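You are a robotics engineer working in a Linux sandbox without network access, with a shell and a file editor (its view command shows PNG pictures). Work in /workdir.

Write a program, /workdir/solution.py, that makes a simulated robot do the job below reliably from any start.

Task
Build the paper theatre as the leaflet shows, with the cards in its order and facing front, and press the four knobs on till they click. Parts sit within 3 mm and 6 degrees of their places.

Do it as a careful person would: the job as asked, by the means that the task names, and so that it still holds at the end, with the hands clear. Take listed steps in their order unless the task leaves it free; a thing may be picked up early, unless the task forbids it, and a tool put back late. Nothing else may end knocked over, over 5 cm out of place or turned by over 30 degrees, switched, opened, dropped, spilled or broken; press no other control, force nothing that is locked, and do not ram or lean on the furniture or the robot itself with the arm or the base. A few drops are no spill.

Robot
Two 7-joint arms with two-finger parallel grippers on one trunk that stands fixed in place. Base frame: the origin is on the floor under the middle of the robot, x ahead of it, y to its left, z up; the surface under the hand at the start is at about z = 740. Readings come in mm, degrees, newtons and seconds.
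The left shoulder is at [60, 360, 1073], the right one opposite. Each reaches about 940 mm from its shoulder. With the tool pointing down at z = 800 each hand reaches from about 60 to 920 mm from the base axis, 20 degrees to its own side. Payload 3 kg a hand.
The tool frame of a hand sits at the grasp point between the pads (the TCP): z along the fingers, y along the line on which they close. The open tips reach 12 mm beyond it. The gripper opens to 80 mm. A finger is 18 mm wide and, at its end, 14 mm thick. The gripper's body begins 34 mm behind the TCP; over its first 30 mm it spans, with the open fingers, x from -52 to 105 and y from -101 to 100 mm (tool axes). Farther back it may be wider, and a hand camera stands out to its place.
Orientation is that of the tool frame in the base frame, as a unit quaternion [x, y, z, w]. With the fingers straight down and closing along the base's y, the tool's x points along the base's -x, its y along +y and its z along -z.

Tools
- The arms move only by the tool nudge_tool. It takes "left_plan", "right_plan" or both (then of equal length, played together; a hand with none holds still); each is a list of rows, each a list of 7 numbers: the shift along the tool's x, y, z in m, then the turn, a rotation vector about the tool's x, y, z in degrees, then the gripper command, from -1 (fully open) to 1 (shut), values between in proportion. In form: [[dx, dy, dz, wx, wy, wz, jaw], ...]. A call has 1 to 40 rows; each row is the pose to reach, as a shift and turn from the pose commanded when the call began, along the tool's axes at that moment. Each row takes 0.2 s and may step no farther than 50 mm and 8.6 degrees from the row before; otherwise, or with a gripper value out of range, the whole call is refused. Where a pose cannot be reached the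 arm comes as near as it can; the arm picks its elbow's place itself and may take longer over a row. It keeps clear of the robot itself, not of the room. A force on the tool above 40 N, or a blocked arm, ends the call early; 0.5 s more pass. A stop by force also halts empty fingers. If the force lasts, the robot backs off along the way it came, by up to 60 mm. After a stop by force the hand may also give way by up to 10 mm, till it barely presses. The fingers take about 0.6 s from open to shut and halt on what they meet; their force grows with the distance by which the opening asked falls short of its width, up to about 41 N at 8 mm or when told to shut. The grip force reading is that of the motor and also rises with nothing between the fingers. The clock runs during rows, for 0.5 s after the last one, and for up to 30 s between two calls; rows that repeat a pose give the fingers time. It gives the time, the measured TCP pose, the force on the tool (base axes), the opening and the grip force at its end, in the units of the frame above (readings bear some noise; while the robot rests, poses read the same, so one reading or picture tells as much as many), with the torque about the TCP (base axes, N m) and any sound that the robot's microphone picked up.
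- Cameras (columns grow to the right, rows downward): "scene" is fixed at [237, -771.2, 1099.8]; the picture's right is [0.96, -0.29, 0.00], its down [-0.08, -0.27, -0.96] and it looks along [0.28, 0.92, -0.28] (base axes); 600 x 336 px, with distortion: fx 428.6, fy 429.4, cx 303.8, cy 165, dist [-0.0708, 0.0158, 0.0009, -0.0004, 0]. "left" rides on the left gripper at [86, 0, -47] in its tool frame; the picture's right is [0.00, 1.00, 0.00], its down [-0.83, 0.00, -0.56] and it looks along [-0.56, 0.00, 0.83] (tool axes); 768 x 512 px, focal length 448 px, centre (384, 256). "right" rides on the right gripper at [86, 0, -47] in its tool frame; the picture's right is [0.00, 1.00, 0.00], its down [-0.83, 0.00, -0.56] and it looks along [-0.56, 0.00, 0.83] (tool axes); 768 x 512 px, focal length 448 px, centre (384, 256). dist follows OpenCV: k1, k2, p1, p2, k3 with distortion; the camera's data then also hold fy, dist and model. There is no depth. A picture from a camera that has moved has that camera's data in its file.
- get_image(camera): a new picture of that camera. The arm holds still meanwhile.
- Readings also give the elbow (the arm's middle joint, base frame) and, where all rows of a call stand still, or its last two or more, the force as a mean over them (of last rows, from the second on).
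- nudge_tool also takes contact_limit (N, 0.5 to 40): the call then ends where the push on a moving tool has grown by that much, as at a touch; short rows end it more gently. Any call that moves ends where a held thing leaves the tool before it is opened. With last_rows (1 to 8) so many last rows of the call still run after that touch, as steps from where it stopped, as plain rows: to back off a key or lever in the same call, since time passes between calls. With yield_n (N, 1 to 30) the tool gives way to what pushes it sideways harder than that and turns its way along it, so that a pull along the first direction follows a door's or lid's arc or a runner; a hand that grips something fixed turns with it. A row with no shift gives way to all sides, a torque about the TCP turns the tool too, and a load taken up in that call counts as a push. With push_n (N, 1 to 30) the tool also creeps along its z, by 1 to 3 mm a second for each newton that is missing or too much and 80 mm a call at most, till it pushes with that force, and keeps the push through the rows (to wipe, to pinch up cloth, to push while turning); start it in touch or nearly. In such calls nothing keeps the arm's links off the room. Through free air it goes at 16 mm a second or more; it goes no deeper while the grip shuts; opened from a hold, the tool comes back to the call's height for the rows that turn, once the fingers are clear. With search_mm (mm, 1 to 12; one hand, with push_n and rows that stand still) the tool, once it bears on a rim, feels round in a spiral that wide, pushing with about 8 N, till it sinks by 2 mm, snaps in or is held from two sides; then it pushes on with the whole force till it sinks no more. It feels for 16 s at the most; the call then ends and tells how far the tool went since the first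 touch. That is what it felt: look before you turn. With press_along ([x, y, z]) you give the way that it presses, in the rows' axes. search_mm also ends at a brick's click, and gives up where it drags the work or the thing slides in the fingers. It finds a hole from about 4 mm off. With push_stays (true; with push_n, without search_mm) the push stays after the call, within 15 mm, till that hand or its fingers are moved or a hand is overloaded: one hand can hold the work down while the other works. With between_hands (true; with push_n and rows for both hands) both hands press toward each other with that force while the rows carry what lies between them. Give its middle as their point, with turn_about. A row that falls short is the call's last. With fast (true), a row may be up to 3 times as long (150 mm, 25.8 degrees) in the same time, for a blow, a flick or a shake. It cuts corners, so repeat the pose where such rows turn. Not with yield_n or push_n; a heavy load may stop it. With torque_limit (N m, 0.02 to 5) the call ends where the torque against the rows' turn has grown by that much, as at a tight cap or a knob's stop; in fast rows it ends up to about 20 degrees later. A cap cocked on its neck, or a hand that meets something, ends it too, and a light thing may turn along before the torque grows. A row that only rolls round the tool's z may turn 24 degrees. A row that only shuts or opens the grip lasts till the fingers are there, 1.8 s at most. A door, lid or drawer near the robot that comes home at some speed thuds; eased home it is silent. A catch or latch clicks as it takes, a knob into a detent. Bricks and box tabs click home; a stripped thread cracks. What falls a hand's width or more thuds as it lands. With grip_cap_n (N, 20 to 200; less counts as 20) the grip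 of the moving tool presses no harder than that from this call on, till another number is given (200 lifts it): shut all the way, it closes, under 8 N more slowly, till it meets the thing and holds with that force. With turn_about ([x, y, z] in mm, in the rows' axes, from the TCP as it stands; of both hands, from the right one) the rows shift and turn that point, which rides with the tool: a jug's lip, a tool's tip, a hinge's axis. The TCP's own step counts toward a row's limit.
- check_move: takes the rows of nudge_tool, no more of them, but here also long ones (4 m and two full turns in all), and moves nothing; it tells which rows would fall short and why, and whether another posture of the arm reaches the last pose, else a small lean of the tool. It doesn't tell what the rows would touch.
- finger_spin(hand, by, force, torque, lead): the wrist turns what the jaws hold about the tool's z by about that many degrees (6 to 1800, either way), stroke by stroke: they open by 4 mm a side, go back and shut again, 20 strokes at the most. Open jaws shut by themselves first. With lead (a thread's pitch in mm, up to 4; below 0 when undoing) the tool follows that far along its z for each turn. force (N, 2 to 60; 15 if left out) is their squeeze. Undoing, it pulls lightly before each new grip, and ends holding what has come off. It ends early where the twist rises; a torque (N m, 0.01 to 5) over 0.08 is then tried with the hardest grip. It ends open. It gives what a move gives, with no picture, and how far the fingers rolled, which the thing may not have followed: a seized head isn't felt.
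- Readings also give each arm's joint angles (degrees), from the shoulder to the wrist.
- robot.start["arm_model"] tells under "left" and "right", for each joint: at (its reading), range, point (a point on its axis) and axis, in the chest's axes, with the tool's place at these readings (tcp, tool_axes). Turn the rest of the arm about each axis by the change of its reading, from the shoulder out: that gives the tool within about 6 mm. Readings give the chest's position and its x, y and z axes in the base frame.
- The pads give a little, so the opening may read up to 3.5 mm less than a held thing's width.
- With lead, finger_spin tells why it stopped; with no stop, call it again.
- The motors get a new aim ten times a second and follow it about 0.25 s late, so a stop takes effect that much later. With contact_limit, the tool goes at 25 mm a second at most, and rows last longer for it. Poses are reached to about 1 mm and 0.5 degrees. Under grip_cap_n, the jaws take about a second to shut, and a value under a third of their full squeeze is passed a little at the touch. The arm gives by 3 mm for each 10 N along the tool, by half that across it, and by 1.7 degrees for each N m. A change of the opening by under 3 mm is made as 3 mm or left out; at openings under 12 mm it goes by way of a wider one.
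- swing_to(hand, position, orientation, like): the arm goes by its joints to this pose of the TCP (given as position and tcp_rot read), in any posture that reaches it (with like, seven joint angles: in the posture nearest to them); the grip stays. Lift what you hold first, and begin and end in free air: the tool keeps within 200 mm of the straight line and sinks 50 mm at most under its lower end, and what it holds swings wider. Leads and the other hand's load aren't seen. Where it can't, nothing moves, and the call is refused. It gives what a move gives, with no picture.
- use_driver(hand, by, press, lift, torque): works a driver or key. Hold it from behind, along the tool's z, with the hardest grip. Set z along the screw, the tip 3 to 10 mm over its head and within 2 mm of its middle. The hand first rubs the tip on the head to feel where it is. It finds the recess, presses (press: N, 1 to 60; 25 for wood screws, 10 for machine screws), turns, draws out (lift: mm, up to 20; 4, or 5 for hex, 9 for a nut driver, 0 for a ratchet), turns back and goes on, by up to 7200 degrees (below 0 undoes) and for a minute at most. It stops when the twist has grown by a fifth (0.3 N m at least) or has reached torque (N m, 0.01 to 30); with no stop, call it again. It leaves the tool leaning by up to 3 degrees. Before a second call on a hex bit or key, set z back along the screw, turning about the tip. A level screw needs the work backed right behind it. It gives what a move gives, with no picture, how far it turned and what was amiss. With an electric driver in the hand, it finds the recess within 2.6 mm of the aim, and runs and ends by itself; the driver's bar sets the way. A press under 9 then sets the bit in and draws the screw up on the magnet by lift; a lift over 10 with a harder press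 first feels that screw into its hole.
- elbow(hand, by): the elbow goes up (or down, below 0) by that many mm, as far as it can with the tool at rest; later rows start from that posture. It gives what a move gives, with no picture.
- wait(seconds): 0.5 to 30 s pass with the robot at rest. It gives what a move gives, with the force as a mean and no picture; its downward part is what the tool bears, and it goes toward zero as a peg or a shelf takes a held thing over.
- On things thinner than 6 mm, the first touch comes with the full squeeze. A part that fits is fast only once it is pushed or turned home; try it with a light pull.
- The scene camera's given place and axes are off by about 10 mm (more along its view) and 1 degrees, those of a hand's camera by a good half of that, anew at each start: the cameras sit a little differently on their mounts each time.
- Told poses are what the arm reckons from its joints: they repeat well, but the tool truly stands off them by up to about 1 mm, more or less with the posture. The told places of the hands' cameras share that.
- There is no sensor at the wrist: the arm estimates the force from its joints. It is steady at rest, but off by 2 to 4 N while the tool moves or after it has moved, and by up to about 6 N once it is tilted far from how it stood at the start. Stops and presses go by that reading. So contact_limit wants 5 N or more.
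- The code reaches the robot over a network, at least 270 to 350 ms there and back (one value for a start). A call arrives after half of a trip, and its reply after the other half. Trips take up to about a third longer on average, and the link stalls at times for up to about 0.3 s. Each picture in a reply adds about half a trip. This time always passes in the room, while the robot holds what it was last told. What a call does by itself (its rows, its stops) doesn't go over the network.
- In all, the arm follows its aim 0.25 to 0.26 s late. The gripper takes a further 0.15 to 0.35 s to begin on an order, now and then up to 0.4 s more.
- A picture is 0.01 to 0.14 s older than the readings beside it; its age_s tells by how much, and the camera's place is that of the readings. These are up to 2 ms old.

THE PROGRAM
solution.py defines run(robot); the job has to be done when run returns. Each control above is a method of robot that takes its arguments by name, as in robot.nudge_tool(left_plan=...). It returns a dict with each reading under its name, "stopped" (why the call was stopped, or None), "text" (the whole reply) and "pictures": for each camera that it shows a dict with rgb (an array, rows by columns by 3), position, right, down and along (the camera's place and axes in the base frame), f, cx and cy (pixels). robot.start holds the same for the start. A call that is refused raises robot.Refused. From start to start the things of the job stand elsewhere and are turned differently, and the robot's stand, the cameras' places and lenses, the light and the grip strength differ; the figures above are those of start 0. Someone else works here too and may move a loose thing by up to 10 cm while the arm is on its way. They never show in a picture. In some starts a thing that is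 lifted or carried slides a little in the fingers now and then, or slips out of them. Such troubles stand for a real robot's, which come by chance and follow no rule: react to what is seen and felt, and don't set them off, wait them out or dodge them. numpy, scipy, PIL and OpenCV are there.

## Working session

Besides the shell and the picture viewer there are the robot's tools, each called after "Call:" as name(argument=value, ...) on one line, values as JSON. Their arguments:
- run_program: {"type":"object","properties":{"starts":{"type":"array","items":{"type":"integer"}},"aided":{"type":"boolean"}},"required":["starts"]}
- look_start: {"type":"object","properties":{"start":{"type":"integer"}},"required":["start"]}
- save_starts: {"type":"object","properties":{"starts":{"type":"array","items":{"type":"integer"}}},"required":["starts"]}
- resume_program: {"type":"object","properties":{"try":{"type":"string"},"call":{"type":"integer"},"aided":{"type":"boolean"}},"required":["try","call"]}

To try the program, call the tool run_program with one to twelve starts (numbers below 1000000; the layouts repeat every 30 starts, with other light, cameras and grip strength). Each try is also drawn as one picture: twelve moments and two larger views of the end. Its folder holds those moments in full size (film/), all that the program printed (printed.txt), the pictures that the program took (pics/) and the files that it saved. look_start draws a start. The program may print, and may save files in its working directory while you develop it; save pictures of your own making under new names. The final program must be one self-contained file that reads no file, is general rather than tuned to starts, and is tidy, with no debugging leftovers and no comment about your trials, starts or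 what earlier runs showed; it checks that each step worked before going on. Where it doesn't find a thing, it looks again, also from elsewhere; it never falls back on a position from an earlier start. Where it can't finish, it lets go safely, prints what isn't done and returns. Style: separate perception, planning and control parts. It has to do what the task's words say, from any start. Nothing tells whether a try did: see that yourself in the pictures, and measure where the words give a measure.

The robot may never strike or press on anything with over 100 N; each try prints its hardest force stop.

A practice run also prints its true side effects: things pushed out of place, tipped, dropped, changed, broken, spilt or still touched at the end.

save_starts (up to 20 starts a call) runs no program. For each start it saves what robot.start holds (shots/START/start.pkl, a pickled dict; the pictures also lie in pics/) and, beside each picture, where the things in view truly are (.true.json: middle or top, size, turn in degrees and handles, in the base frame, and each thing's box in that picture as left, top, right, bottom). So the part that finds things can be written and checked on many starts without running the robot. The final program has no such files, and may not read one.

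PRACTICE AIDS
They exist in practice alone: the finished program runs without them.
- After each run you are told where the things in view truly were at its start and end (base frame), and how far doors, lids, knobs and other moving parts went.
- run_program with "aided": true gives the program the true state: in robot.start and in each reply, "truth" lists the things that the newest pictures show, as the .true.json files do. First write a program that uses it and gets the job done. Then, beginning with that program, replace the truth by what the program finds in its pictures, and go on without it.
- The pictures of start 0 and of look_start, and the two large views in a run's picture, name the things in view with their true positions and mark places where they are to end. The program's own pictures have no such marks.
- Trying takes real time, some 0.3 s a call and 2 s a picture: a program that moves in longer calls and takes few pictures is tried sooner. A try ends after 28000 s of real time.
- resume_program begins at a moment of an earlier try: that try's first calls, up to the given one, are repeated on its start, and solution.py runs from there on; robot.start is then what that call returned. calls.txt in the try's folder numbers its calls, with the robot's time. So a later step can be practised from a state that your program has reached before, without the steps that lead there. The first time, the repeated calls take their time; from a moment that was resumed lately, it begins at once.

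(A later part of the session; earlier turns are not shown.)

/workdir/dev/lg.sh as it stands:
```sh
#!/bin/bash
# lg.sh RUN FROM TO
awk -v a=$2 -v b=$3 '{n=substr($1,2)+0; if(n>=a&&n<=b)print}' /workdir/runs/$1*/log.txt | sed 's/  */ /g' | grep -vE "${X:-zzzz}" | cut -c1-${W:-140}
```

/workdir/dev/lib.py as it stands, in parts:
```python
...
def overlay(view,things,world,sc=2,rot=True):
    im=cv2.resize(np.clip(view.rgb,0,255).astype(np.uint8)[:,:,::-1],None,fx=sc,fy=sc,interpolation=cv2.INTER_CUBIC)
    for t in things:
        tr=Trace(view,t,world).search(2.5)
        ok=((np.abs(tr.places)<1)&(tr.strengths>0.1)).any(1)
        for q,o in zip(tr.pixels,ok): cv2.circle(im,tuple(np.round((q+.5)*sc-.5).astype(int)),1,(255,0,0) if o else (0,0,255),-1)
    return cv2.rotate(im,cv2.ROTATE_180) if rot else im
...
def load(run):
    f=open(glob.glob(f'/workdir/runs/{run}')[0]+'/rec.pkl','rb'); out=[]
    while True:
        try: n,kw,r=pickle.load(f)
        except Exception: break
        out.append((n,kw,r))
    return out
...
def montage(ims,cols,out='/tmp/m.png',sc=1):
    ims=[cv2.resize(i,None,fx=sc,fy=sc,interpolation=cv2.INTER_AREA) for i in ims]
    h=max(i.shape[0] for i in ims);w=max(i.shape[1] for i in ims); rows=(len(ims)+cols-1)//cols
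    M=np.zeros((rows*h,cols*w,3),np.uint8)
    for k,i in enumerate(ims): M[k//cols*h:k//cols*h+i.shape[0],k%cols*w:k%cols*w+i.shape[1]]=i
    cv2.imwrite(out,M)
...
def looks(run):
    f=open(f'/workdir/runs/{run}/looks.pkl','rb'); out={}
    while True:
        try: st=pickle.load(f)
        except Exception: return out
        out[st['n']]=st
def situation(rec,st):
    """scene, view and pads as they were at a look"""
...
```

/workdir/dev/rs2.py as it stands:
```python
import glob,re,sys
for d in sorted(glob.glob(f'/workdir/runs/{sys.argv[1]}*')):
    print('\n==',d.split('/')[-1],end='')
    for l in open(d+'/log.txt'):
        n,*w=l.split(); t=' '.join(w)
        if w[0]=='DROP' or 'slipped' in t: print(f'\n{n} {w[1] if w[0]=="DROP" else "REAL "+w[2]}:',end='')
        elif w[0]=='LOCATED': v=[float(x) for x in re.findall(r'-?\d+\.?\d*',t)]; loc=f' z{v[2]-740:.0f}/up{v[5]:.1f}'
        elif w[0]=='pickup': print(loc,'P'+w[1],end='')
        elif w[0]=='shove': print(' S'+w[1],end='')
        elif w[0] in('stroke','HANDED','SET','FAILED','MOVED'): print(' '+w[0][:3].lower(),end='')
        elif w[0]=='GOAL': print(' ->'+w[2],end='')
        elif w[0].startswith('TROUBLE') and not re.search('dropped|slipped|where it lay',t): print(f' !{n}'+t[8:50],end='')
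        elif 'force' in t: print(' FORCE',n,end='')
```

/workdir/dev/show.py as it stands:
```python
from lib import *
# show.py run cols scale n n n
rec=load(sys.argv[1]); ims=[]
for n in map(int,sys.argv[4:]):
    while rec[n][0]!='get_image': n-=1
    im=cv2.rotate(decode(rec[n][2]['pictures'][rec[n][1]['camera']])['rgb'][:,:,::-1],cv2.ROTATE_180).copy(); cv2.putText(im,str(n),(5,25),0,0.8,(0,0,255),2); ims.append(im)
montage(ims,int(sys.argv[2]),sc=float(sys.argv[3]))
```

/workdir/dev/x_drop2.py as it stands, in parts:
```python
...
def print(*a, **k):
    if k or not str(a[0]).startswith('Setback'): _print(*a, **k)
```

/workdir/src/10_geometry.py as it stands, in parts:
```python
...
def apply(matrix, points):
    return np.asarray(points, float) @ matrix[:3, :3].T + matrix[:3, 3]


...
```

Call:
run_program(starts=[18,19,20,22,24,25,26,27])

```text
start 18: the program ran to its end; ended at 1879 s after 572 calls; force stops 0; side effects: none; picture: runs/043_start18/film.png
truly, at the start (base frame, mm): theatre stage middle [694.0, 37.0, 809.0], turned -148.0 degrees; side wall middle [729.0, -181.0, 801.0], turned -64.0 degrees; side wall middle [759.0, -243.0, 801.0], turned 116.0 degrees; sky card middle [728.0, 279.0, 795.0], turned -84.0 degrees; cloud card middle [523.0, 259.0, 795.0], turned -84.0 degrees; mountain card middle [646.0, 271.0, 795.0], turned -84.0 degrees; hill card middle [481.0, 255.0, 795.0], turned -84.0 degrees; lake card middle [606.0, 267.0, 795.0], turned -84.0 degrees; meadow card middle [686.0, 275.0, 795.0], turned -84.0 degrees; curtain card middle [564.0, 263.0, 795.0], turned -84.0 degrees; theatre roof middle [561.0, -196.0, 760.0], turned 81.0 degrees; tree figure middle [522.0, 27.0, 771.0], turned -56.0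 degrees; house figure middle [461.0, 119.0, 767.0], turned -56.0 degrees; boat figure middle [492.0, 73.0, 769.0], turned -56.0 degrees; roof knob middle [438.0, -86.0, 759.0], turned -89.0 degrees; roof knob middle [439.0, -131.0, 759.0], turned -89.0 degrees
truly, at the end (base frame, mm): theatre stage middle [658.0, 15.0, 809.0], turned -170.0 degrees; side wall middle [596.0, -12.0, 804.0], turned 10.0 degrees; side wall middle [807.0, 8.0, 756.0], turned -170.0 degrees; sky card middle [728.0, 279.0, 795.0], turned -84.0 degrees; cloud card middle [523.0, 259.0, 795.0], turned -84.0 degrees; mountain card middle [646.0, 271.0, 795.0], turned -84.0 degrees; hill card middle [481.0, 255.0, 795.0], turned -84.0 degrees; lake card middle [606.0, 267.0, 795.0], turned -84.0 degrees; meadow card middle [686.0, 275.0, 795.0], turned -84.0 degrees; curtain card middle [564.0, 263.0, 795.0], turned -84.0 degrees; theatre roof middle [561.0, -196.0, 760.0], turned 81.0 degrees; tree figure middle [699.0, 85.0, 775.0], turned -170.0 degrees; house figure middle [648.0, 76.0, 771.0], turned -171.0 degrees; boat figure middle [597.0, 67.0, 773.0], turned 10.0 degrees; roof knob middle [438.0, -86.0, 759.0], turned -89.0 degrees; roof knob middle [439.0, -131.0, 759.0], turned -89.0 degrees
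Not done: wall, sky, cloud, mountain, hill, lake, meadow, curtain, roof, knob, knob, knob, knob
real 2030 cpu 572

start 19: the program ran to its end; ended at 2172 s after 785 calls; force stops 0; side effects: none; picture: runs/043_start19/film.png
truly, at the start (base frame, mm): theatre stage middle [736.0, -54.0, 809.0], turned -110.0 degrees; side wall middle [765.0, -265.0, 801.0], turned -58.0 degrees; side wall middle [803.0, -324.0, 801.0], turned 122.0 degrees; sky card middle [749.0, 153.0, 795.0], turned -91.0 degrees; cloud card middle [542.0, 157.0, 795.0], turned -91.0 degrees; mountain card middle [666.0, 155.0, 795.0], turned -91.0 degrees; hill card middle [500.0, 158.0, 795.0], turned -91.0 degrees; lake card middle [626.0, 156.0, 795.0], turned -91.0 degrees; meadow card middle [707.0, 154.0, 795.0], turned -91.0 degrees; curtain card middle [584.0, 157.0, 795.0], turned -91.0 degrees; theatre roof middle [614.0, -318.0, 760.0], turned -91.0 degrees; tree figure middle [514.0, -95.0, 771.0], turned -112.0 degrees; roof knob middle [478.0, -229.0, 759.0], turned -90.0 degrees; roof knob middle [478.0, -274.0, 759.0], turned -90.0 degrees; roof knob middle [479.0, -319.0, 759.0], turned -90.0 degrees; roof knob middle [479.0, -364.0, 759.0], turned -90.0 degrees
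truly, at the end (base frame, mm): theatre stage middle [680.0, -100.0, 809.0], turned -87.0 degrees; side wall middle [693.0, -31.0, 804.0], turned -87.0 degrees; side wall middle [699.0, -167.0, 804.0], turned 93.0 degrees; sky card middle [741.0, -96.0, 808.0], turned -87.0 degrees; cloud card middle [726.0, -97.0, 808.0], turned -87.0 degrees; mountain card middle [711.0, -97.0, 808.0], turned -87.0 degrees; hill card middle [696.0, -99.0, 808.0], turned -87.0 degrees; lake card middle [652.0, 217.0, 758.0], turned -115.0 degrees; meadow card middle [712.0, 155.0, 795.0], turned -91.0 degrees; curtain card middle [586.0, 157.0, 795.0], turned -91.0 degrees; theatre roof middle [614.0, -318.0, 760.0], turned -91.0 degrees; tree figure middle [615.0, -51.0, 775.0], turned -87.0 degrees; house figure middle [618.0, -103.0, 771.0], turned -87.0 degrees; boat figure middle [621.0, -155.0, 773.0], turned -87.0 degrees; roof knob middle [478.0, -229.0, 759.0], turned -90.0 degrees; roof knob middle [478.0, -274.0, 759.0], turned -90.0 degrees
Not done: lake, meadow, curtain, roof, knob, knob, knob, knob
real 2288 cpu 546

start 20: the program ran to its end; ended at 1568 s after 662 calls; force stops 2, the hardest at 40 N; side effects: none; picture: runs/043_start20/film.png
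truly, at the start (base frame, mm): theatre stage middle [702.0, -102.0, 809.0], turned 155.0 degrees; side wall middle [763.0, -345.0, 801.0], turned -65.0 degrees; side wall middle [792.0, -408.0, 801.0], turned 115.0 degrees; sky card middle [796.0, 137.0, 795.0], turned -84.0 degrees; cloud card middle [591.0, 117.0, 795.0], turned -84.0 degrees; mountain card middle [714.0, 129.0, 795.0], turned -84.0 degrees; hill card middle [548.0, 112.0, 795.0], turned -84.0 degrees; lake card middle [674.0, 125.0, 795.0], turned -84.0 degrees; meadow card middle [754.0, 133.0, 795.0], turned -84.0 degrees; curtain card middle [632.0, 121.0, 795.0], turned -84.0 degrees; theatre roof middle [598.0, -385.0, 760.0], turned -89.0 degrees; tree figure middle [525.0, -180.0, 771.0], turned -93.0 degrees; house figure middle [530.0, -70.0, 767.0], turned -93.0 degrees; boat figure middle [528.0, -125.0, 769.0], turned -93.0 degrees; roof knob middle [485.0, -276.0, 759.0], turned -83.0 degrees; roof knob middle [490.0, -321.0, 759.0], turned -83.0 degrees
truly, at the end (base frame, mm): theatre stage middle [720.0, -123.0, 809.0], turned 166.0 degrees; side wall middle [650.0, -121.0, 804.0], turned -14.0 degrees; side wall middle [781.0, -155.0, 804.0], turned 166.0 degrees; sky card middle [704.0, -182.0, 808.0], turned 165.0 degrees; cloud card middle [709.0, -168.0, 808.0], turned 165.0 degrees; mountain card middle [712.0, -153.0, 808.0], turned 165.0 degrees; lake card middle [719.0, -124.0, 808.0], turned 165.0 degrees; meadow card middle [723.0, -109.0, 808.0], turned 166.0 degrees; curtain card middle [727.0, -95.0, 808.0], turned 166.0 degrees; theatre roof middle [715.0, -138.0, 880.0], turned 166.0 degrees; tree figure middle [786.0, -76.0, 775.0], turned 166.0 degrees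; house figure middle [735.0, -63.0, 771.0], turned 165.0 degrees; boat figure middle [685.0, -50.0, 773.0], turned 166.0 degrees; roof knob middle [781.0, -198.0, 877.0], turned -45.0 degrees; orange brush pen middle [578.0, -567.0, 759.0], turned -90.0 degrees; blue brush pen middle [578.0, -533.0, 759.0], turned -90.0 degrees
The theatre is built.
real 1637 cpu 185

start 22: the program ran to its end; ended at 1159 s after 493 calls; force stops 0; side effects: none; picture: runs/043_start22/film.png
truly, at the start (base frame, mm): theatre stage middle [635.0, -18.0, 809.0], turned -12.0 degrees; side wall middle [656.0, -207.0, 801.0], turned -86.0 degrees; side wall middle [661.0, -277.0, 801.0], turned 94.0 degrees; sky card middle [663.0, 219.0, 795.0], turned -97.0 degrees; cloud card middle [458.0, 243.0, 795.0], turned -97.0 degrees; mountain card middle [581.0, 229.0, 795.0], turned -97.0 degrees; hill card middle [415.0, 248.0, 795.0], turned -97.0 degrees; lake card middle [541.0, 233.0, 795.0], turned -97.0 degrees; meadow card middle [621.0, 224.0, 795.0], turned -97.0 degrees; curtain card middle [499.0, 238.0, 795.0], turned -97.0 degrees; theatre roof middle [511.0, -258.0, 760.0], turned -89.0 degrees; tree figure middle [462.0, -92.0, 771.0], turned -91.0 degrees; house figure middle [464.0, 18.0, 767.0], turned -91.0 degrees; boat figure middle [463.0, -37.0, 769.0], turned -91.0 degrees; roof knob middle [379.0, -100.0, 759.0], turned -88.0 degrees; roof knob middle [381.0, -145.0, 759.0], turned -88.0 degrees
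truly, at the end (base frame, mm): theatre stage middle [643.0, 10.0, 809.0], turned -2.0 degrees; side wall middle [576.0, 28.0, 804.0], turned -2.0 degrees; side wall middle [712.0, 24.0, 804.0], turned 178.0 degrees; sky card middle [645.0, 71.0, 808.0], turned -2.0 degrees; cloud card middle [645.0, 56.0, 808.0], turned -2.0 degrees; mountain card middle [645.0, 41.0, 808.0], turned -2.0 degrees; hill card middle [644.0, 26.0, 808.0], turned -2.0 degrees; lake card middle [643.0, 11.0, 808.0], turned -2.0 degrees; meadow card middle [643.0, -5.0, 808.0], turned -2.0 degrees; curtain card middle [643.0, -19.0, 808.0], turned -2.0 degrees; theatre roof middle [643.0, 26.0, 880.0], turned 178.0 degrees; tree figure middle [589.0, -51.0, 775.0], turned -2.0 degrees; house figure middle [641.0, -52.0, 771.0], turned -2.0 degrees; boat figure middle [693.0, -54.0, 773.0], turned 178.0 degrees; roof knob middle [567.0, 70.0, 877.0], turned -92.0 degrees; roof knob middle [565.0, -14.0, 877.0], turned 4.0 degrees
The theatre is built.
real 1258 cpu 133

start 24: the program ran to its end; ended at 2192 s after 772 calls; force stops 1, the hardest at 40 N; side effects: none; picture: runs/043_start24/film.png
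truly, at the start (base frame, mm): theatre stage middle [642.0, -99.0, 809.0], turned -104.0 degrees; side wall middle [754.0, -315.0, 801.0], turned -91.0 degrees; side wall middle [753.0, -385.0, 801.0], turned 89.0 degrees; sky card middle [718.0, 134.0, 795.0], turned -88.0 degrees; cloud card middle [512.0, 127.0, 795.0], turned -88.0 degrees; mountain card middle [636.0, 131.0, 795.0], turned -88.0 degrees; hill card middle [469.0, 125.0, 795.0], turned -88.0 degrees; lake card middle [595.0, 130.0, 795.0], turned -88.0 degrees; meadow card middle [676.0, 133.0, 795.0], turned -88.0 degrees; curtain card middle [554.0, 128.0, 795.0], turned -88.0 degrees; theatre roof middle [569.0, -320.0, 760.0], turned -89.0 degrees; tree figure middle [479.0, -119.0, 771.0], turned -76.0 degrees; house figure middle [453.0, -12.0, 767.0], turned -76.0 degrees; boat figure middle [466.0, -65.0, 769.0], turned -76.0 degrees; roof knob middle [454.0, -312.0, 759.0], turned -90.0 degrees; roof knob middle [454.0, -357.0, 759.0], turned -90.0 degrees
truly, at the end (base frame, mm): theatre stage middle [641.0, -99.0, 809.0], turned -104.0 degrees; side wall middle [800.0, -271.0, 801.0], turned -97.0 degrees; side wall middle [865.0, -66.0, 785.0], turned -178.0 degrees; sky card middle [718.0, 134.0, 795.0], turned -88.0 degrees; cloud card middle [512.0, 127.0, 795.0], turned -88.0 degrees; mountain card middle [636.0, 131.0, 795.0], turned -88.0 degrees; hill card middle [469.0, 125.0, 795.0], turned -88.0 degrees; lake card middle [595.0, 130.0, 795.0], turned -88.0 degrees; meadow card middle [676.0, 133.0, 795.0], turned -88.0 degrees; curtain card middle [554.0, 128.0, 795.0], turned -88.0 degrees; theatre roof middle [569.0, -320.0, 760.0], turned -89.0 degrees; tree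 figure middle [594.0, -34.0, 775.0], turned -104.0 degrees; house figure middle [581.0, -84.0, 771.0], turned -104.0 degrees; boat figure middle [569.0, -135.0, 773.0], turned -104.0 degrees; roof knob middle [454.0, -312.0, 759.0], turned -90.0 degrees; roof knob middle [454.0, -357.0, 759.0], turned -90.0 degrees
Not done: wall, wall, sky, cloud, mountain, hill, lake, meadow, curtain, roof, knob, knob, knob, knob
real 2381 cpu 713

start 25: the program ran to its end; ended at 2836 s after 1198 calls; force stops 0; side effects: none; picture: runs/043_start25/film.png
truly, at the start (base frame, mm): theatre stage middle [692.0, -53.0, 809.0], turned -96.0 degrees; side wall middle [754.0, -240.0, 801.0], turned -83.0 degrees; side wall middle [763.0, -309.0, 801.0], turned 97.0 degrees; sky card middle [811.0, 170.0, 795.0], turned -94.0 degrees; cloud card middle [605.0, 184.0, 795.0], turned -94.0 degrees; mountain card middle [729.0, 176.0, 795.0], turned -94.0 degrees; hill card middle [563.0, 187.0, 795.0], turned -94.0 degrees; lake card middle [689.0, 178.0, 795.0], turned -94.0 degrees; meadow card middle [769.0, 173.0, 795.0], turned -94.0 degrees; curtain card middle [647.0, 181.0, 795.0], turned -94.0 degrees; theatre roof middle [600.0, -290.0, 760.0], turned -89.0 degrees; tree figure middle [488.0, -96.0, 771.0], turned -88.0 degrees; house figure middle [484.0, 14.0, 767.0], turned -88.0 degrees; boat figure middle [486.0, -41.0, 769.0], turned -88.0 degrees; roof knob middle [498.0, -215.0, 759.0], turned -95.0 degrees; roof knob middle [494.0, -260.0, 759.0], turned -95.0 degrees
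truly, at the end (base frame, mm): theatre stage middle [668.0, -29.0, 809.0], turned -88.0 degrees; side wall middle [682.0, 40.0, 804.0], turned -89.0 degrees; side wall middle [685.0, -96.0, 804.0], turned 92.0 degrees; sky card middle [729.0, -28.0, 808.0], turned -89.0 degrees; cloud card middle [714.0, -27.0, 808.0], turned -89.0 degrees; mountain card middle [699.0, -27.0, 808.0], turned -89.0 degrees; hill card middle [684.0, -28.0, 808.0], turned -89.0 degrees; lake card middle [669.0, -28.0, 808.0], turned -89.0 degrees; meadow card middle [679.0, -36.0, 861.0], turned -56.0 degrees; curtain card middle [560.0, 187.0, 795.0], turned -94.0 degrees; theatre roof middle [600.0, -290.0, 760.0], turned -89.0 degrees; tree figure middle [604.0, 22.0, 775.0], turned -89.0 degrees; house figure middle [606.0, -30.0, 771.0], turned -88.0 degrees; boat figure middle [607.0, -82.0, 773.0], turned -89.0 degrees; roof knob middle [498.0, -215.0, 759.0], turned -95.0 degrees; roof knob middle [494.0, -260.0, 759.0], turned -95.0 degrees
Not done: curtain, roof, knob, knob, knob, knob
real 4282 cpu 515

start 26: the program ran to its end; ended at 1351 s after 427 calls; force stops 0; side effects: none; picture: runs/043_start26/film.png
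truly, at the start (base frame, mm): theatre stage middle [680.0, 39.0, 809.0], turned 29.0 degrees; side wall middle [733.0, -167.0, 801.0], turned -94.0 degrees; side wall middle [728.0, -237.0, 801.0], turned 86.0 degrees; sky card middle [721.0, 279.0, 795.0], turned -93.0 degrees; cloud card middle [515.0, 290.0, 795.0], turned -93.0 degrees; mountain card middle [638.0, 283.0, 795.0], turned -93.0 degrees; hill card middle [472.0, 292.0, 795.0], turned -93.0 degrees; lake card middle [598.0, 285.0, 795.0], turned -93.0 degrees; meadow card middle [679.0, 281.0, 795.0], turned -93.0 degrees; curtain card middle [556.0, 288.0, 795.0], turned -93.0 degrees; theatre roof middle [576.0, -241.0, 760.0], turned -82.0 degrees; tree figure middle [446.0, 21.0, 771.0], turned -88.0 degrees; house figure middle [442.0, 131.0, 767.0], turned -88.0 degrees; boat figure middle [444.0, 76.0, 769.0], turned -88.0 degrees; roof knob middle [453.0, -122.0, 759.0], turned -94.0 degrees; roof knob middle [449.0, -167.0, 759.0], turned -94.0 degrees
truly, at the end (base frame, mm): theatre stage middle [685.0, 63.0, 809.0], turned 26.0 degrees; side wall middle [733.0, -167.0, 801.0], turned -94.0 degrees; side wall middle [728.0, -237.0, 801.0], turned 86.0 degrees; theatre roof middle [576.0, -241.0, 760.0], turned -82.0 degrees; house figure middle [713.0, 8.0, 771.0], turned -154.0 degrees; boat figure middle [460.0, 50.0, 756.0], turned -149.0 degrees; roof knob middle [449.0, -167.0, 759.0], turned -94.0 degrees; roof knob middle [446.0, -212.0, 759.0], turned -94.0 degrees; roof knob middle [443.0, -257.0, 759.0], turned -94.0 degrees; purple brush pen middle [528.0, -563.0, 759.0], turned -90.0 degrees; red brush pen middle [528.0, -525.0, 759.0], turned -90.0 degrees; yellow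 brush pen middle [528.0, -599.0, 759.0], turned -90.0 degrees; pink brush pen middle [528.0, -491.0, 759.0], turned -90.0 degrees; green brush pen middle [528.0, -453.0, 759.0], turned -90.0 degrees; pen rest middle [517.0, -490.0, 750.0], turned -90.0 degrees; orange brush pen middle [528.0, -417.0, 759.0], turned -90.0 degrees
Not done: tree, boat, wall, wall, sky, cloud, mountain, hill, lake, meadow, curtain, roof, knob, knob, knob, knob
real 1546 cpu 430

start 27: the program ran to its end; ended at 1013 s after 419 calls; force stops 0; side effects: none; picture: runs/043_start27/film.png
truly, at the start (base frame, mm): theatre stage middle [642.0, 68.0, 809.0], turned -145.0 degrees; side wall middle [741.0, -198.0, 801.0], turned -93.0 degrees; side wall middle [737.0, -268.0, 801.0], turned 87.0 degrees; sky card middle [695.0, 297.0, 795.0], turned -86.0 degrees; cloud card middle [489.0, 283.0, 795.0], turned -86.0 degrees; mountain card middle [612.0, 291.0, 795.0], turned -86.0 degrees; hill card middle [447.0, 280.0, 795.0], turned -86.0 degrees; lake card middle [572.0, 288.0, 795.0], turned -86.0 degrees; meadow card middle [653.0, 294.0, 795.0], turned -86.0 degrees; curtain card middle [531.0, 286.0, 795.0], turned -86.0 degrees; theatre roof middle [591.0, -191.0, 760.0], turned -88.0 degrees; tree figure middle [483.0, -9.0, 771.0], turned -79.0 degrees; house figure middle [462.0, 99.0, 767.0], turned -79.0 degrees; boat figure middle [472.0, 45.0, 769.0], turned -79.0 degrees; roof knob middle [454.0, -136.0, 759.0], turned -89.0 degrees; roof knob middle [455.0, -181.0, 759.0], turned -89.0 degrees
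truly, at the end (base frame, mm): theatre stage middle [665.0, 41.0, 809.0], turned -119.0 degrees; side wall middle [647.0, -24.0, 804.0], turned 61.0 degrees; side wall middle [736.0, -298.0, 801.0], turned 87.0 degrees; sky card middle [695.0, 297.0, 795.0], turned -86.0 degrees; cloud card middle [489.0, 283.0, 795.0], turned -86.0 degrees; mountain card middle [612.0, 291.0, 795.0], turned -86.0 degrees; hill card middle [447.0, 280.0, 795.0], turned -86.0 degrees; lake card middle [572.0, 288.0, 795.0], turned -86.0 degrees; meadow card middle [653.0, 294.0, 795.0], turned -86.0 degrees; curtain card middle [531.0, 286.0, 795.0], turned -86.0 degrees; theatre roof middle [591.0, -191.0, 760.0], turned -88.0 degrees; tree figure middle [636.0, 117.0, 775.0], turned -119.0 degrees; boat figure middle [585.0, 26.0, 773.0], turned -119.0 degrees; roof knob middle [454.0, -136.0, 759.0], turned -89.0 degrees; roof knob middle [455.0, -181.0, 759.0], turned -89.0 degrees; roof knob middle [456.0, -226.0, 759.0], turned -89.0 degrees
Not done: wall, sky, cloud, mountain, hill, lake, meadow, curtain, roof, knob, knob, knob, knob
real 1057 cpu 208
```

```bash
cd /workdir; sed -i "s/elif 'force' in t/elif 'passed its limit' in t/" dev/rs2.py; python3 dev/rs2.py 043 | cut -c1-420
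```

```text
== 043_start18
[61] boat: z39/up0.7 P7.14 han ->stage
[157] tree: z20/up-0.0 Pinf S1.38 z20/up-0.0 Pinf S0.17 z20/up-0.0 Pinf S0.29 z20/up-0.0 Pinf S0.6 z20/up-0.0 Pinf S0.57 z21/up-0.0 Pinf S0.49 z20/up-0.0 Pinf S0.47 z20/up-0.0 Pinf S0.46 z20/up-0.0 Pinf S0.68 z21/up-0.0 P10.34 ->None set z2/up-0.0 P6.09 ![443]the tree is no longer where it was seen z2/up-0.0 P6.08 han ->stage
[538] wall: z16/up-0.1 Pinf S10.0 ![555]no hand can get at the wall where it lies z16/up-0.1 Pinf S10.0 ![571]no hand can get at the wall where it lies
== 043_start19
[121] REAL wall: ![146]the wall is not where it was ![169]the wall is not where it was mov ![196]the wall is not where it was ![219]the wall is not where it was ![242]the wall is not where it was ![265]the wall is not where it was ![288]the wall is not where it was ![311]the wall is not where it was z61/up1.0 P1.09 ->stage mov
[418] REAL hill: z41/up0.5 P7.05 han ->card
[490] hill:
[533] lake: z19/up-0.0 Pinf S6.81 z19/up0.0 Pinf S2.17 z19/up0.0 Pinf S2.02 z18/up0.0 Pinf S1.95 z19/up0.0 Pinf S2.0 z19/up0.0 Pinf S1.61 z19/up0.0 Pinf S1.87 z19/up0.0 Pinf S2.24 z19/up0.0 Pinf S2.18 z18/up0.0 Pinf S1.77 z19/up0.0 Pinf S2.25
== 043_start20
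[43] house: z2/up-0.0 Pinf S1.64 FORCE [74] FORCE [75] z2/up0.0 P5.78 han ->stage
[223] sky: z62/up0.9 P3.16 str str str str str ->card
[370] lake:
[446] roof:
[523] knob:
[566] knob: z14/up-1.0 P8.34 ->None set z9/up0.0 P4.36 ->None set z9/up1.0 P1.47 ->stage
== 043_start22
[103] wall:
[177] cloud:
[333] knob: z15/up-1.0 P8.35 ->None set z8/up-0.0 P4.74 ->None set z9/up1.0 P0.7 ->stage
[458] knob:
== 043_start24
[66] boat: z16/up0.0 Pinf S0.0 z16/up0.0 Pinf S0.0 z16/up-0.0 Pinf S0.0 z16/up0.0 Pinf S0.0 z16/up0.0 Pinf S0.13 z9/up0.3 Pinf S0.06 z2/up0.0 Pinf S0.14 FORCE [252] z2/up0.0 P10.31 ->None set z2/up-0.0 P6.83 han ->stage
[381] wall: z54/up0.7 P3.73 ![427]the wall did not stay in the fingers z53/up0.7 P4.84 ![460]the wall did not stay in the fingers z52/up0.7 P5.81 ![493]the wall did not stay in the fingers z51/up0.7 P5.83 ![527]the wall did not stay in the fingers z52/up0.7 P5.6 ![560]the wall did not stay in the fingers z52/up0.7 P5.63
[603] REAL wall: ![771]the wall is nowhere to be seen
== 043_start25
[43] house:
[126] wall:
[167] wall: fai
[282] hill: z41/up0.5 P6.59 han ->stage
[385] curtain: z27/up0.2 P7.1 han ->card fai fai fai fai fai fai ![498]the curtain does not go in ![500] putting back 1.0 fai fai fai fai fai fai ![567]the curtain does not go in ![569] putting back 1.0 fai fai fai fai fai fai ![637]the curtain does not go in ![638] putting back 1.0 fai fai fai fai fai fai ![709]the curtain does not go in ![711] putting back 1.0 fai fai fai fai fai fai ![779]the curtain does not go i
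== 043_start26
[64] boat: z20/up0.0 Pinf S1.54 z21/up0.1 Pinf S2.82 z21/up0.1 Pinf S1.3 z20/up0.0 Pinf S1.33 z20/up0.0 Pinf S1.08 z20/up0.0 Pinf S1.63 z20/up0.0 Pinf S1.41 z21/up0.0 Pinf S0.29 z21/up0.1 Pinf S0.43 z20/up0.1 P11.54 ->None
[349] REAL boat: z3/up-0.0 P6.01 han ->figure fai
[424] REAL boat:
== 043_start27
[45] house:
[157] REAL wall: z62/up0.9 P2.07 ->stage mov ![210]the wall is not where it was ![233]the wall is not where it was ![256]the wall is not where it was ![279]the wall is not where it was ![302]the wall is not where it was ![325]the wall is not where it was ![348]the wall is not where it was ![371]the wall is not where it was ![394]the wall is not where it was ![417]the wall is not where it was
```

```bash
cd /workdir
W=125 X="follow [^w]|then|\] up|LAG|  at |in hand" dev/lg.sh 043_start27 148 234 | head -40; cd dev; python3 show.py 043_start27 3 0.6 204 206 220
```

```text
[148] VERIFY tree 0.8 [ 0.26 0.11 0.03 0.13 0.01 -0.24]
[148] PICK wall right 0.15 [ 0. -2.5 -100. 0. -8. 0. ]
[151] follow wall stand 0.83 [ 0.83 -0.81 -0.5 0.13 -0.12 -0.13]
[153] follow wall stand 0.83 [-0.12 -0.18 -0.69 0.21 -0.15 -0. ]
[153] focus 0.82 [-0.24 0.02 -0.02 2.75 -0.09 0.09]
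[155] gripped 13.0 42.1 [ 0. 0.9 -0.5] [-0.07 0.45 0.15 -0.29 0.12 -0.24]
[157] !! stopped in row 5 (right hand): the held thing left the tool; the commanded pose is now the measured one None 0.0
[157] TROUBLE the wall slipped out of the fingers
[167] follow wall stand 0.69 [-0.14 0.33 -0.31 0.02 0.01 0.34]
[175] follow wall stand 0.58 [-0.63 -0.22 -0.18 -0.09 -0.08 0.06]
[175] pickup 2.07 ('right', array([ 0. , -2.5, -118. , 0. , 0. , 0. ]), 15, 24)
[178] near [66.46 96.75] [-0.33 0.19 -0.2 0.15 -0.14 0.14]
[179] short -2.0 [ 0.9 1. -2.1]
[181] closed 14.0 [1.1 3.6 0.3]
[191] GAUGED 0.9 [-0.26 0.09 -1.97 -1.1 0.21 -0.02]
[191] GOAL 0.03 stage [ 0.26 -2.5 -114.03 0. -0.21 0. ]
[194] at [ -1. -0.85 149.64 1.27 0.33 -0.34]
[197] at [ 0.64 -0.57 18.83 -0.3 -0.15 0.13]
[198] lowered [-0.16 -0.25 1.75 0.07 -1.07 0.15] [ 0.3 -0.1 0.1] False {}
[201] VERIFY wall 0.77 [-0.36 0.27 -0.08 2.64 -0.1 -0.02]
[201] PICK wall right 0.97 [ 0. -2.5 -100. 0. -8. 0. ]
[203] follow wall stand 0.13 [ 0.99 -0.4 0.08 0.02 0.01 -0.46]
[203] MOVED wall stand True [23.78 1.25 2.19 0.05 -0.02 0.05]
[203] PICK wall right 1.04 [ 0. -2.5 -100. 0. -8. 0. ]
[205] follow wall stand 0.62 [-0.44 -1.55 0.35 0.05 0.23 -0.14]
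[207] follow wall stand 0.58 [ 0.12 -0.15 -0.11 -0.04 0.36 -0.02]
[207] focus 0.28 [ 0.23 0.95 0.11 0.93 -0.15 -0.14]
[208] gripped 32.2 0.0 [ 0.6 -0.6 -0.4] [ -2.39 -0.24 -24.94 -0.28 0.01 -0.28]
[210] TROUBLE the wall is not where it was
[218] follow wall stand 0.94 [ 0.32 0.58 -0.33 0. -0. -0.04]
[226] follow wall stand 0.94 [-0.07 0.03 -0.03 0.02 -0.01 -0.02]
[226] PICK wall right 1.04 [ 0. -2.5 -100. 0. -8. 0. ]
[228] follow wall stand 0.7 [-0.12 -0.43 -0.55 -0.04 0.05 0.03]
[230] follow wall stand 0.67 [-0.2 -0.09 -0.55 -0.04 -0.37 0.03]
[230] focus 0.25 [ 0.05 0.08 0.03 0.1 -0.06 -0.04]
[231] gripped 32.5 0.1 [ 0.8 0.1 -0.9] [ -2.81 0.72 -24.62 0. -0.03 -0.4 ]
[233] TROUBLE the wall is not where it was
```

View /tmp/m.png

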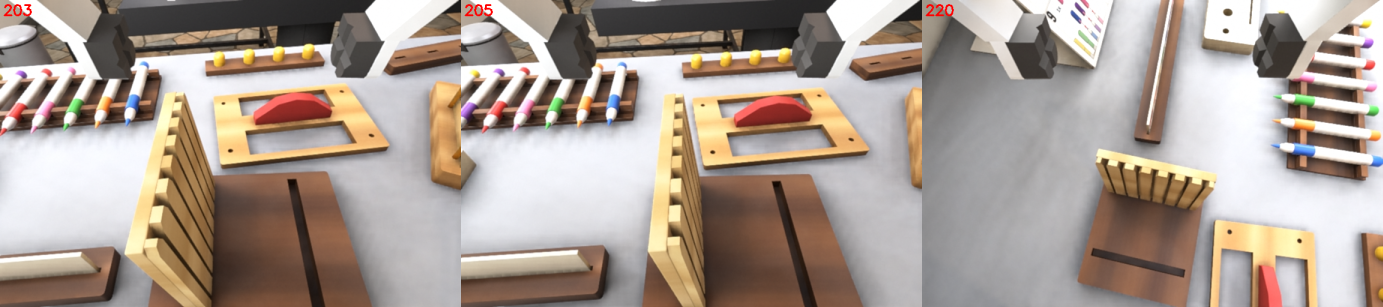

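```bash
cd /workdir/dev; grep -E "^\[(203|218|226)\]" ../runs/043_start27/log.txt | cut -c1-130 | sed 's/  */ /g'; cat > ov2.py <<'E'
from lib import *
run=sys.argv[1]; rec=load(run); L=looks(run); ims=[]
for n in map(int,sys.argv[3:]):
    sc,v,p=situation(rec,L[n]); T=[t for t in sc.things if sys.argv[2] in (t.kind,t.name) or t.parent and t.parent.kind==sys.argv[2]]
    print(n,[(t.name,apply(t.pose,t.shape.middle).round(1).tolist()) for t in T[:3]]); ims.append(overlay(v,T,sc.things,sc=1))
montage(ims,2,sc=float(os.environ.get('S',0.9)))
E
python3 ov2.py 043_start27 "wall stand" 226 230
```

```text
[203] follow wall stand 0.13 [ 0.99 -0.4 0.08 0.02 0.01 -0.46]
[203] then 0.63 [23.78 1.25 2.04 -0.04 -0.1 0.05]
[203] MOVED wall stand True [23.78 1.25 2.19 0.05 -0.02 0.05]
[203] PICK wall right 1.04 [ 0. -2.5 -100. 0. -8. 0. ]
[218] follow stage 0.85 [ 0.56 -0.09 -0.69 0.03 -0.02 0.03]
[218] follow wall stand 0.94 [ 0.32 0.58 -0.33 0. -0. -0.04]
[218] follow knob strip 0.82 [-0.2 -0.21 -0. 0.01 -0. 0.01]
[218] LOCATED wall [ 736.32 -298.03 800.7 ] up [-0. -0.12 0.99] top towards [-0.01 -0.12] [33.12 0.86]
[226] follow stage 0.86 [-0.58 0.52 -0.94 0.01 -0. -0.08]
[226] follow roof 0.89 [ 0.07 0.15 -1.44 -0.02 -0.02 0.04]
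[226] follow wall stand 0.94 [-0.07 0.03 -0.03 0.02 -0.01 -0.02]
[226] follow knob strip 0.85 [ 0.06 0.61 -0.02 -0. -0.02 -0.04]
[226] LOCATED wall [ 736.42 -297.96 800.43] up [-0. -0.12 0.99] top towards [-0.01 -0.12] [31.96 0.8 ]
[226] PICK wall right 1.04 [ 0. -2.5 -100. 0. -8. 0. ]
226 [('wall stand', [738.6, -254.9, 747.0])]
230 [('wall stand', [738.2, -254.7, 746.8]), ('wall', [736.3, -292.2, 800.4])]
```

View /tmp/m.png

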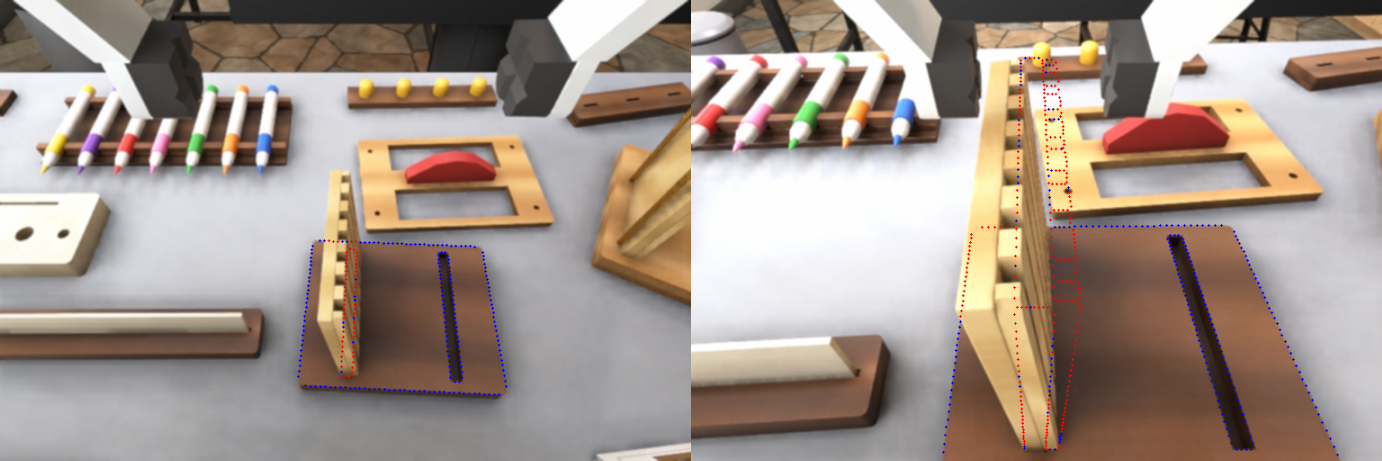

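```bash
cd /workdir && ls && wc -l src/* && cat build.sh
```

```text
__pycache__
bak
build.sh
dev
pics
runs
shots
solution.py
src
start0
summ.py
    96 src/10_geometry.py
   314 src/20_kit.py
   360 src/30_perception.py
   314 src/40_scene.py
   203 src/45_search.py
    77 src/50_planning.py
   126 src/55_planner.py
   108 src/56_room.py
   313 src/57_regrasp.py
   197 src/60_control.py
    89 src/65_site.py
   146 src/68_fitting.py
    95 src/70_handler.py
   167 src/75_rescue.py
    79 src/80_job.py
    55 src/90_dev.py
  2739 total
#!/bin/bash
# ./build.sh | ./build.sh final | ./build.sh resume RUN CALL
cd /workdir
if [ "$1" = final ]; then cat src/[1-8]*.py | grep -v '# DEV$' > solution.py; else cat src/[1-9]*.py > solution.py; fi
if [ "$1" = resume ]; then python3 -c "
print('Site.survey = lambda s: _restore(type(\"B\", (), dict(site=s, scene=s.scene)), _pickle.loads(%r))' % open('runs/$2/state_$3.pkl','rb').read())" >> solution.py; fi
[ -n "$EXTRA" ] && cat $EXTRA >> solution.py
python3 -m py_compile solution.py
```

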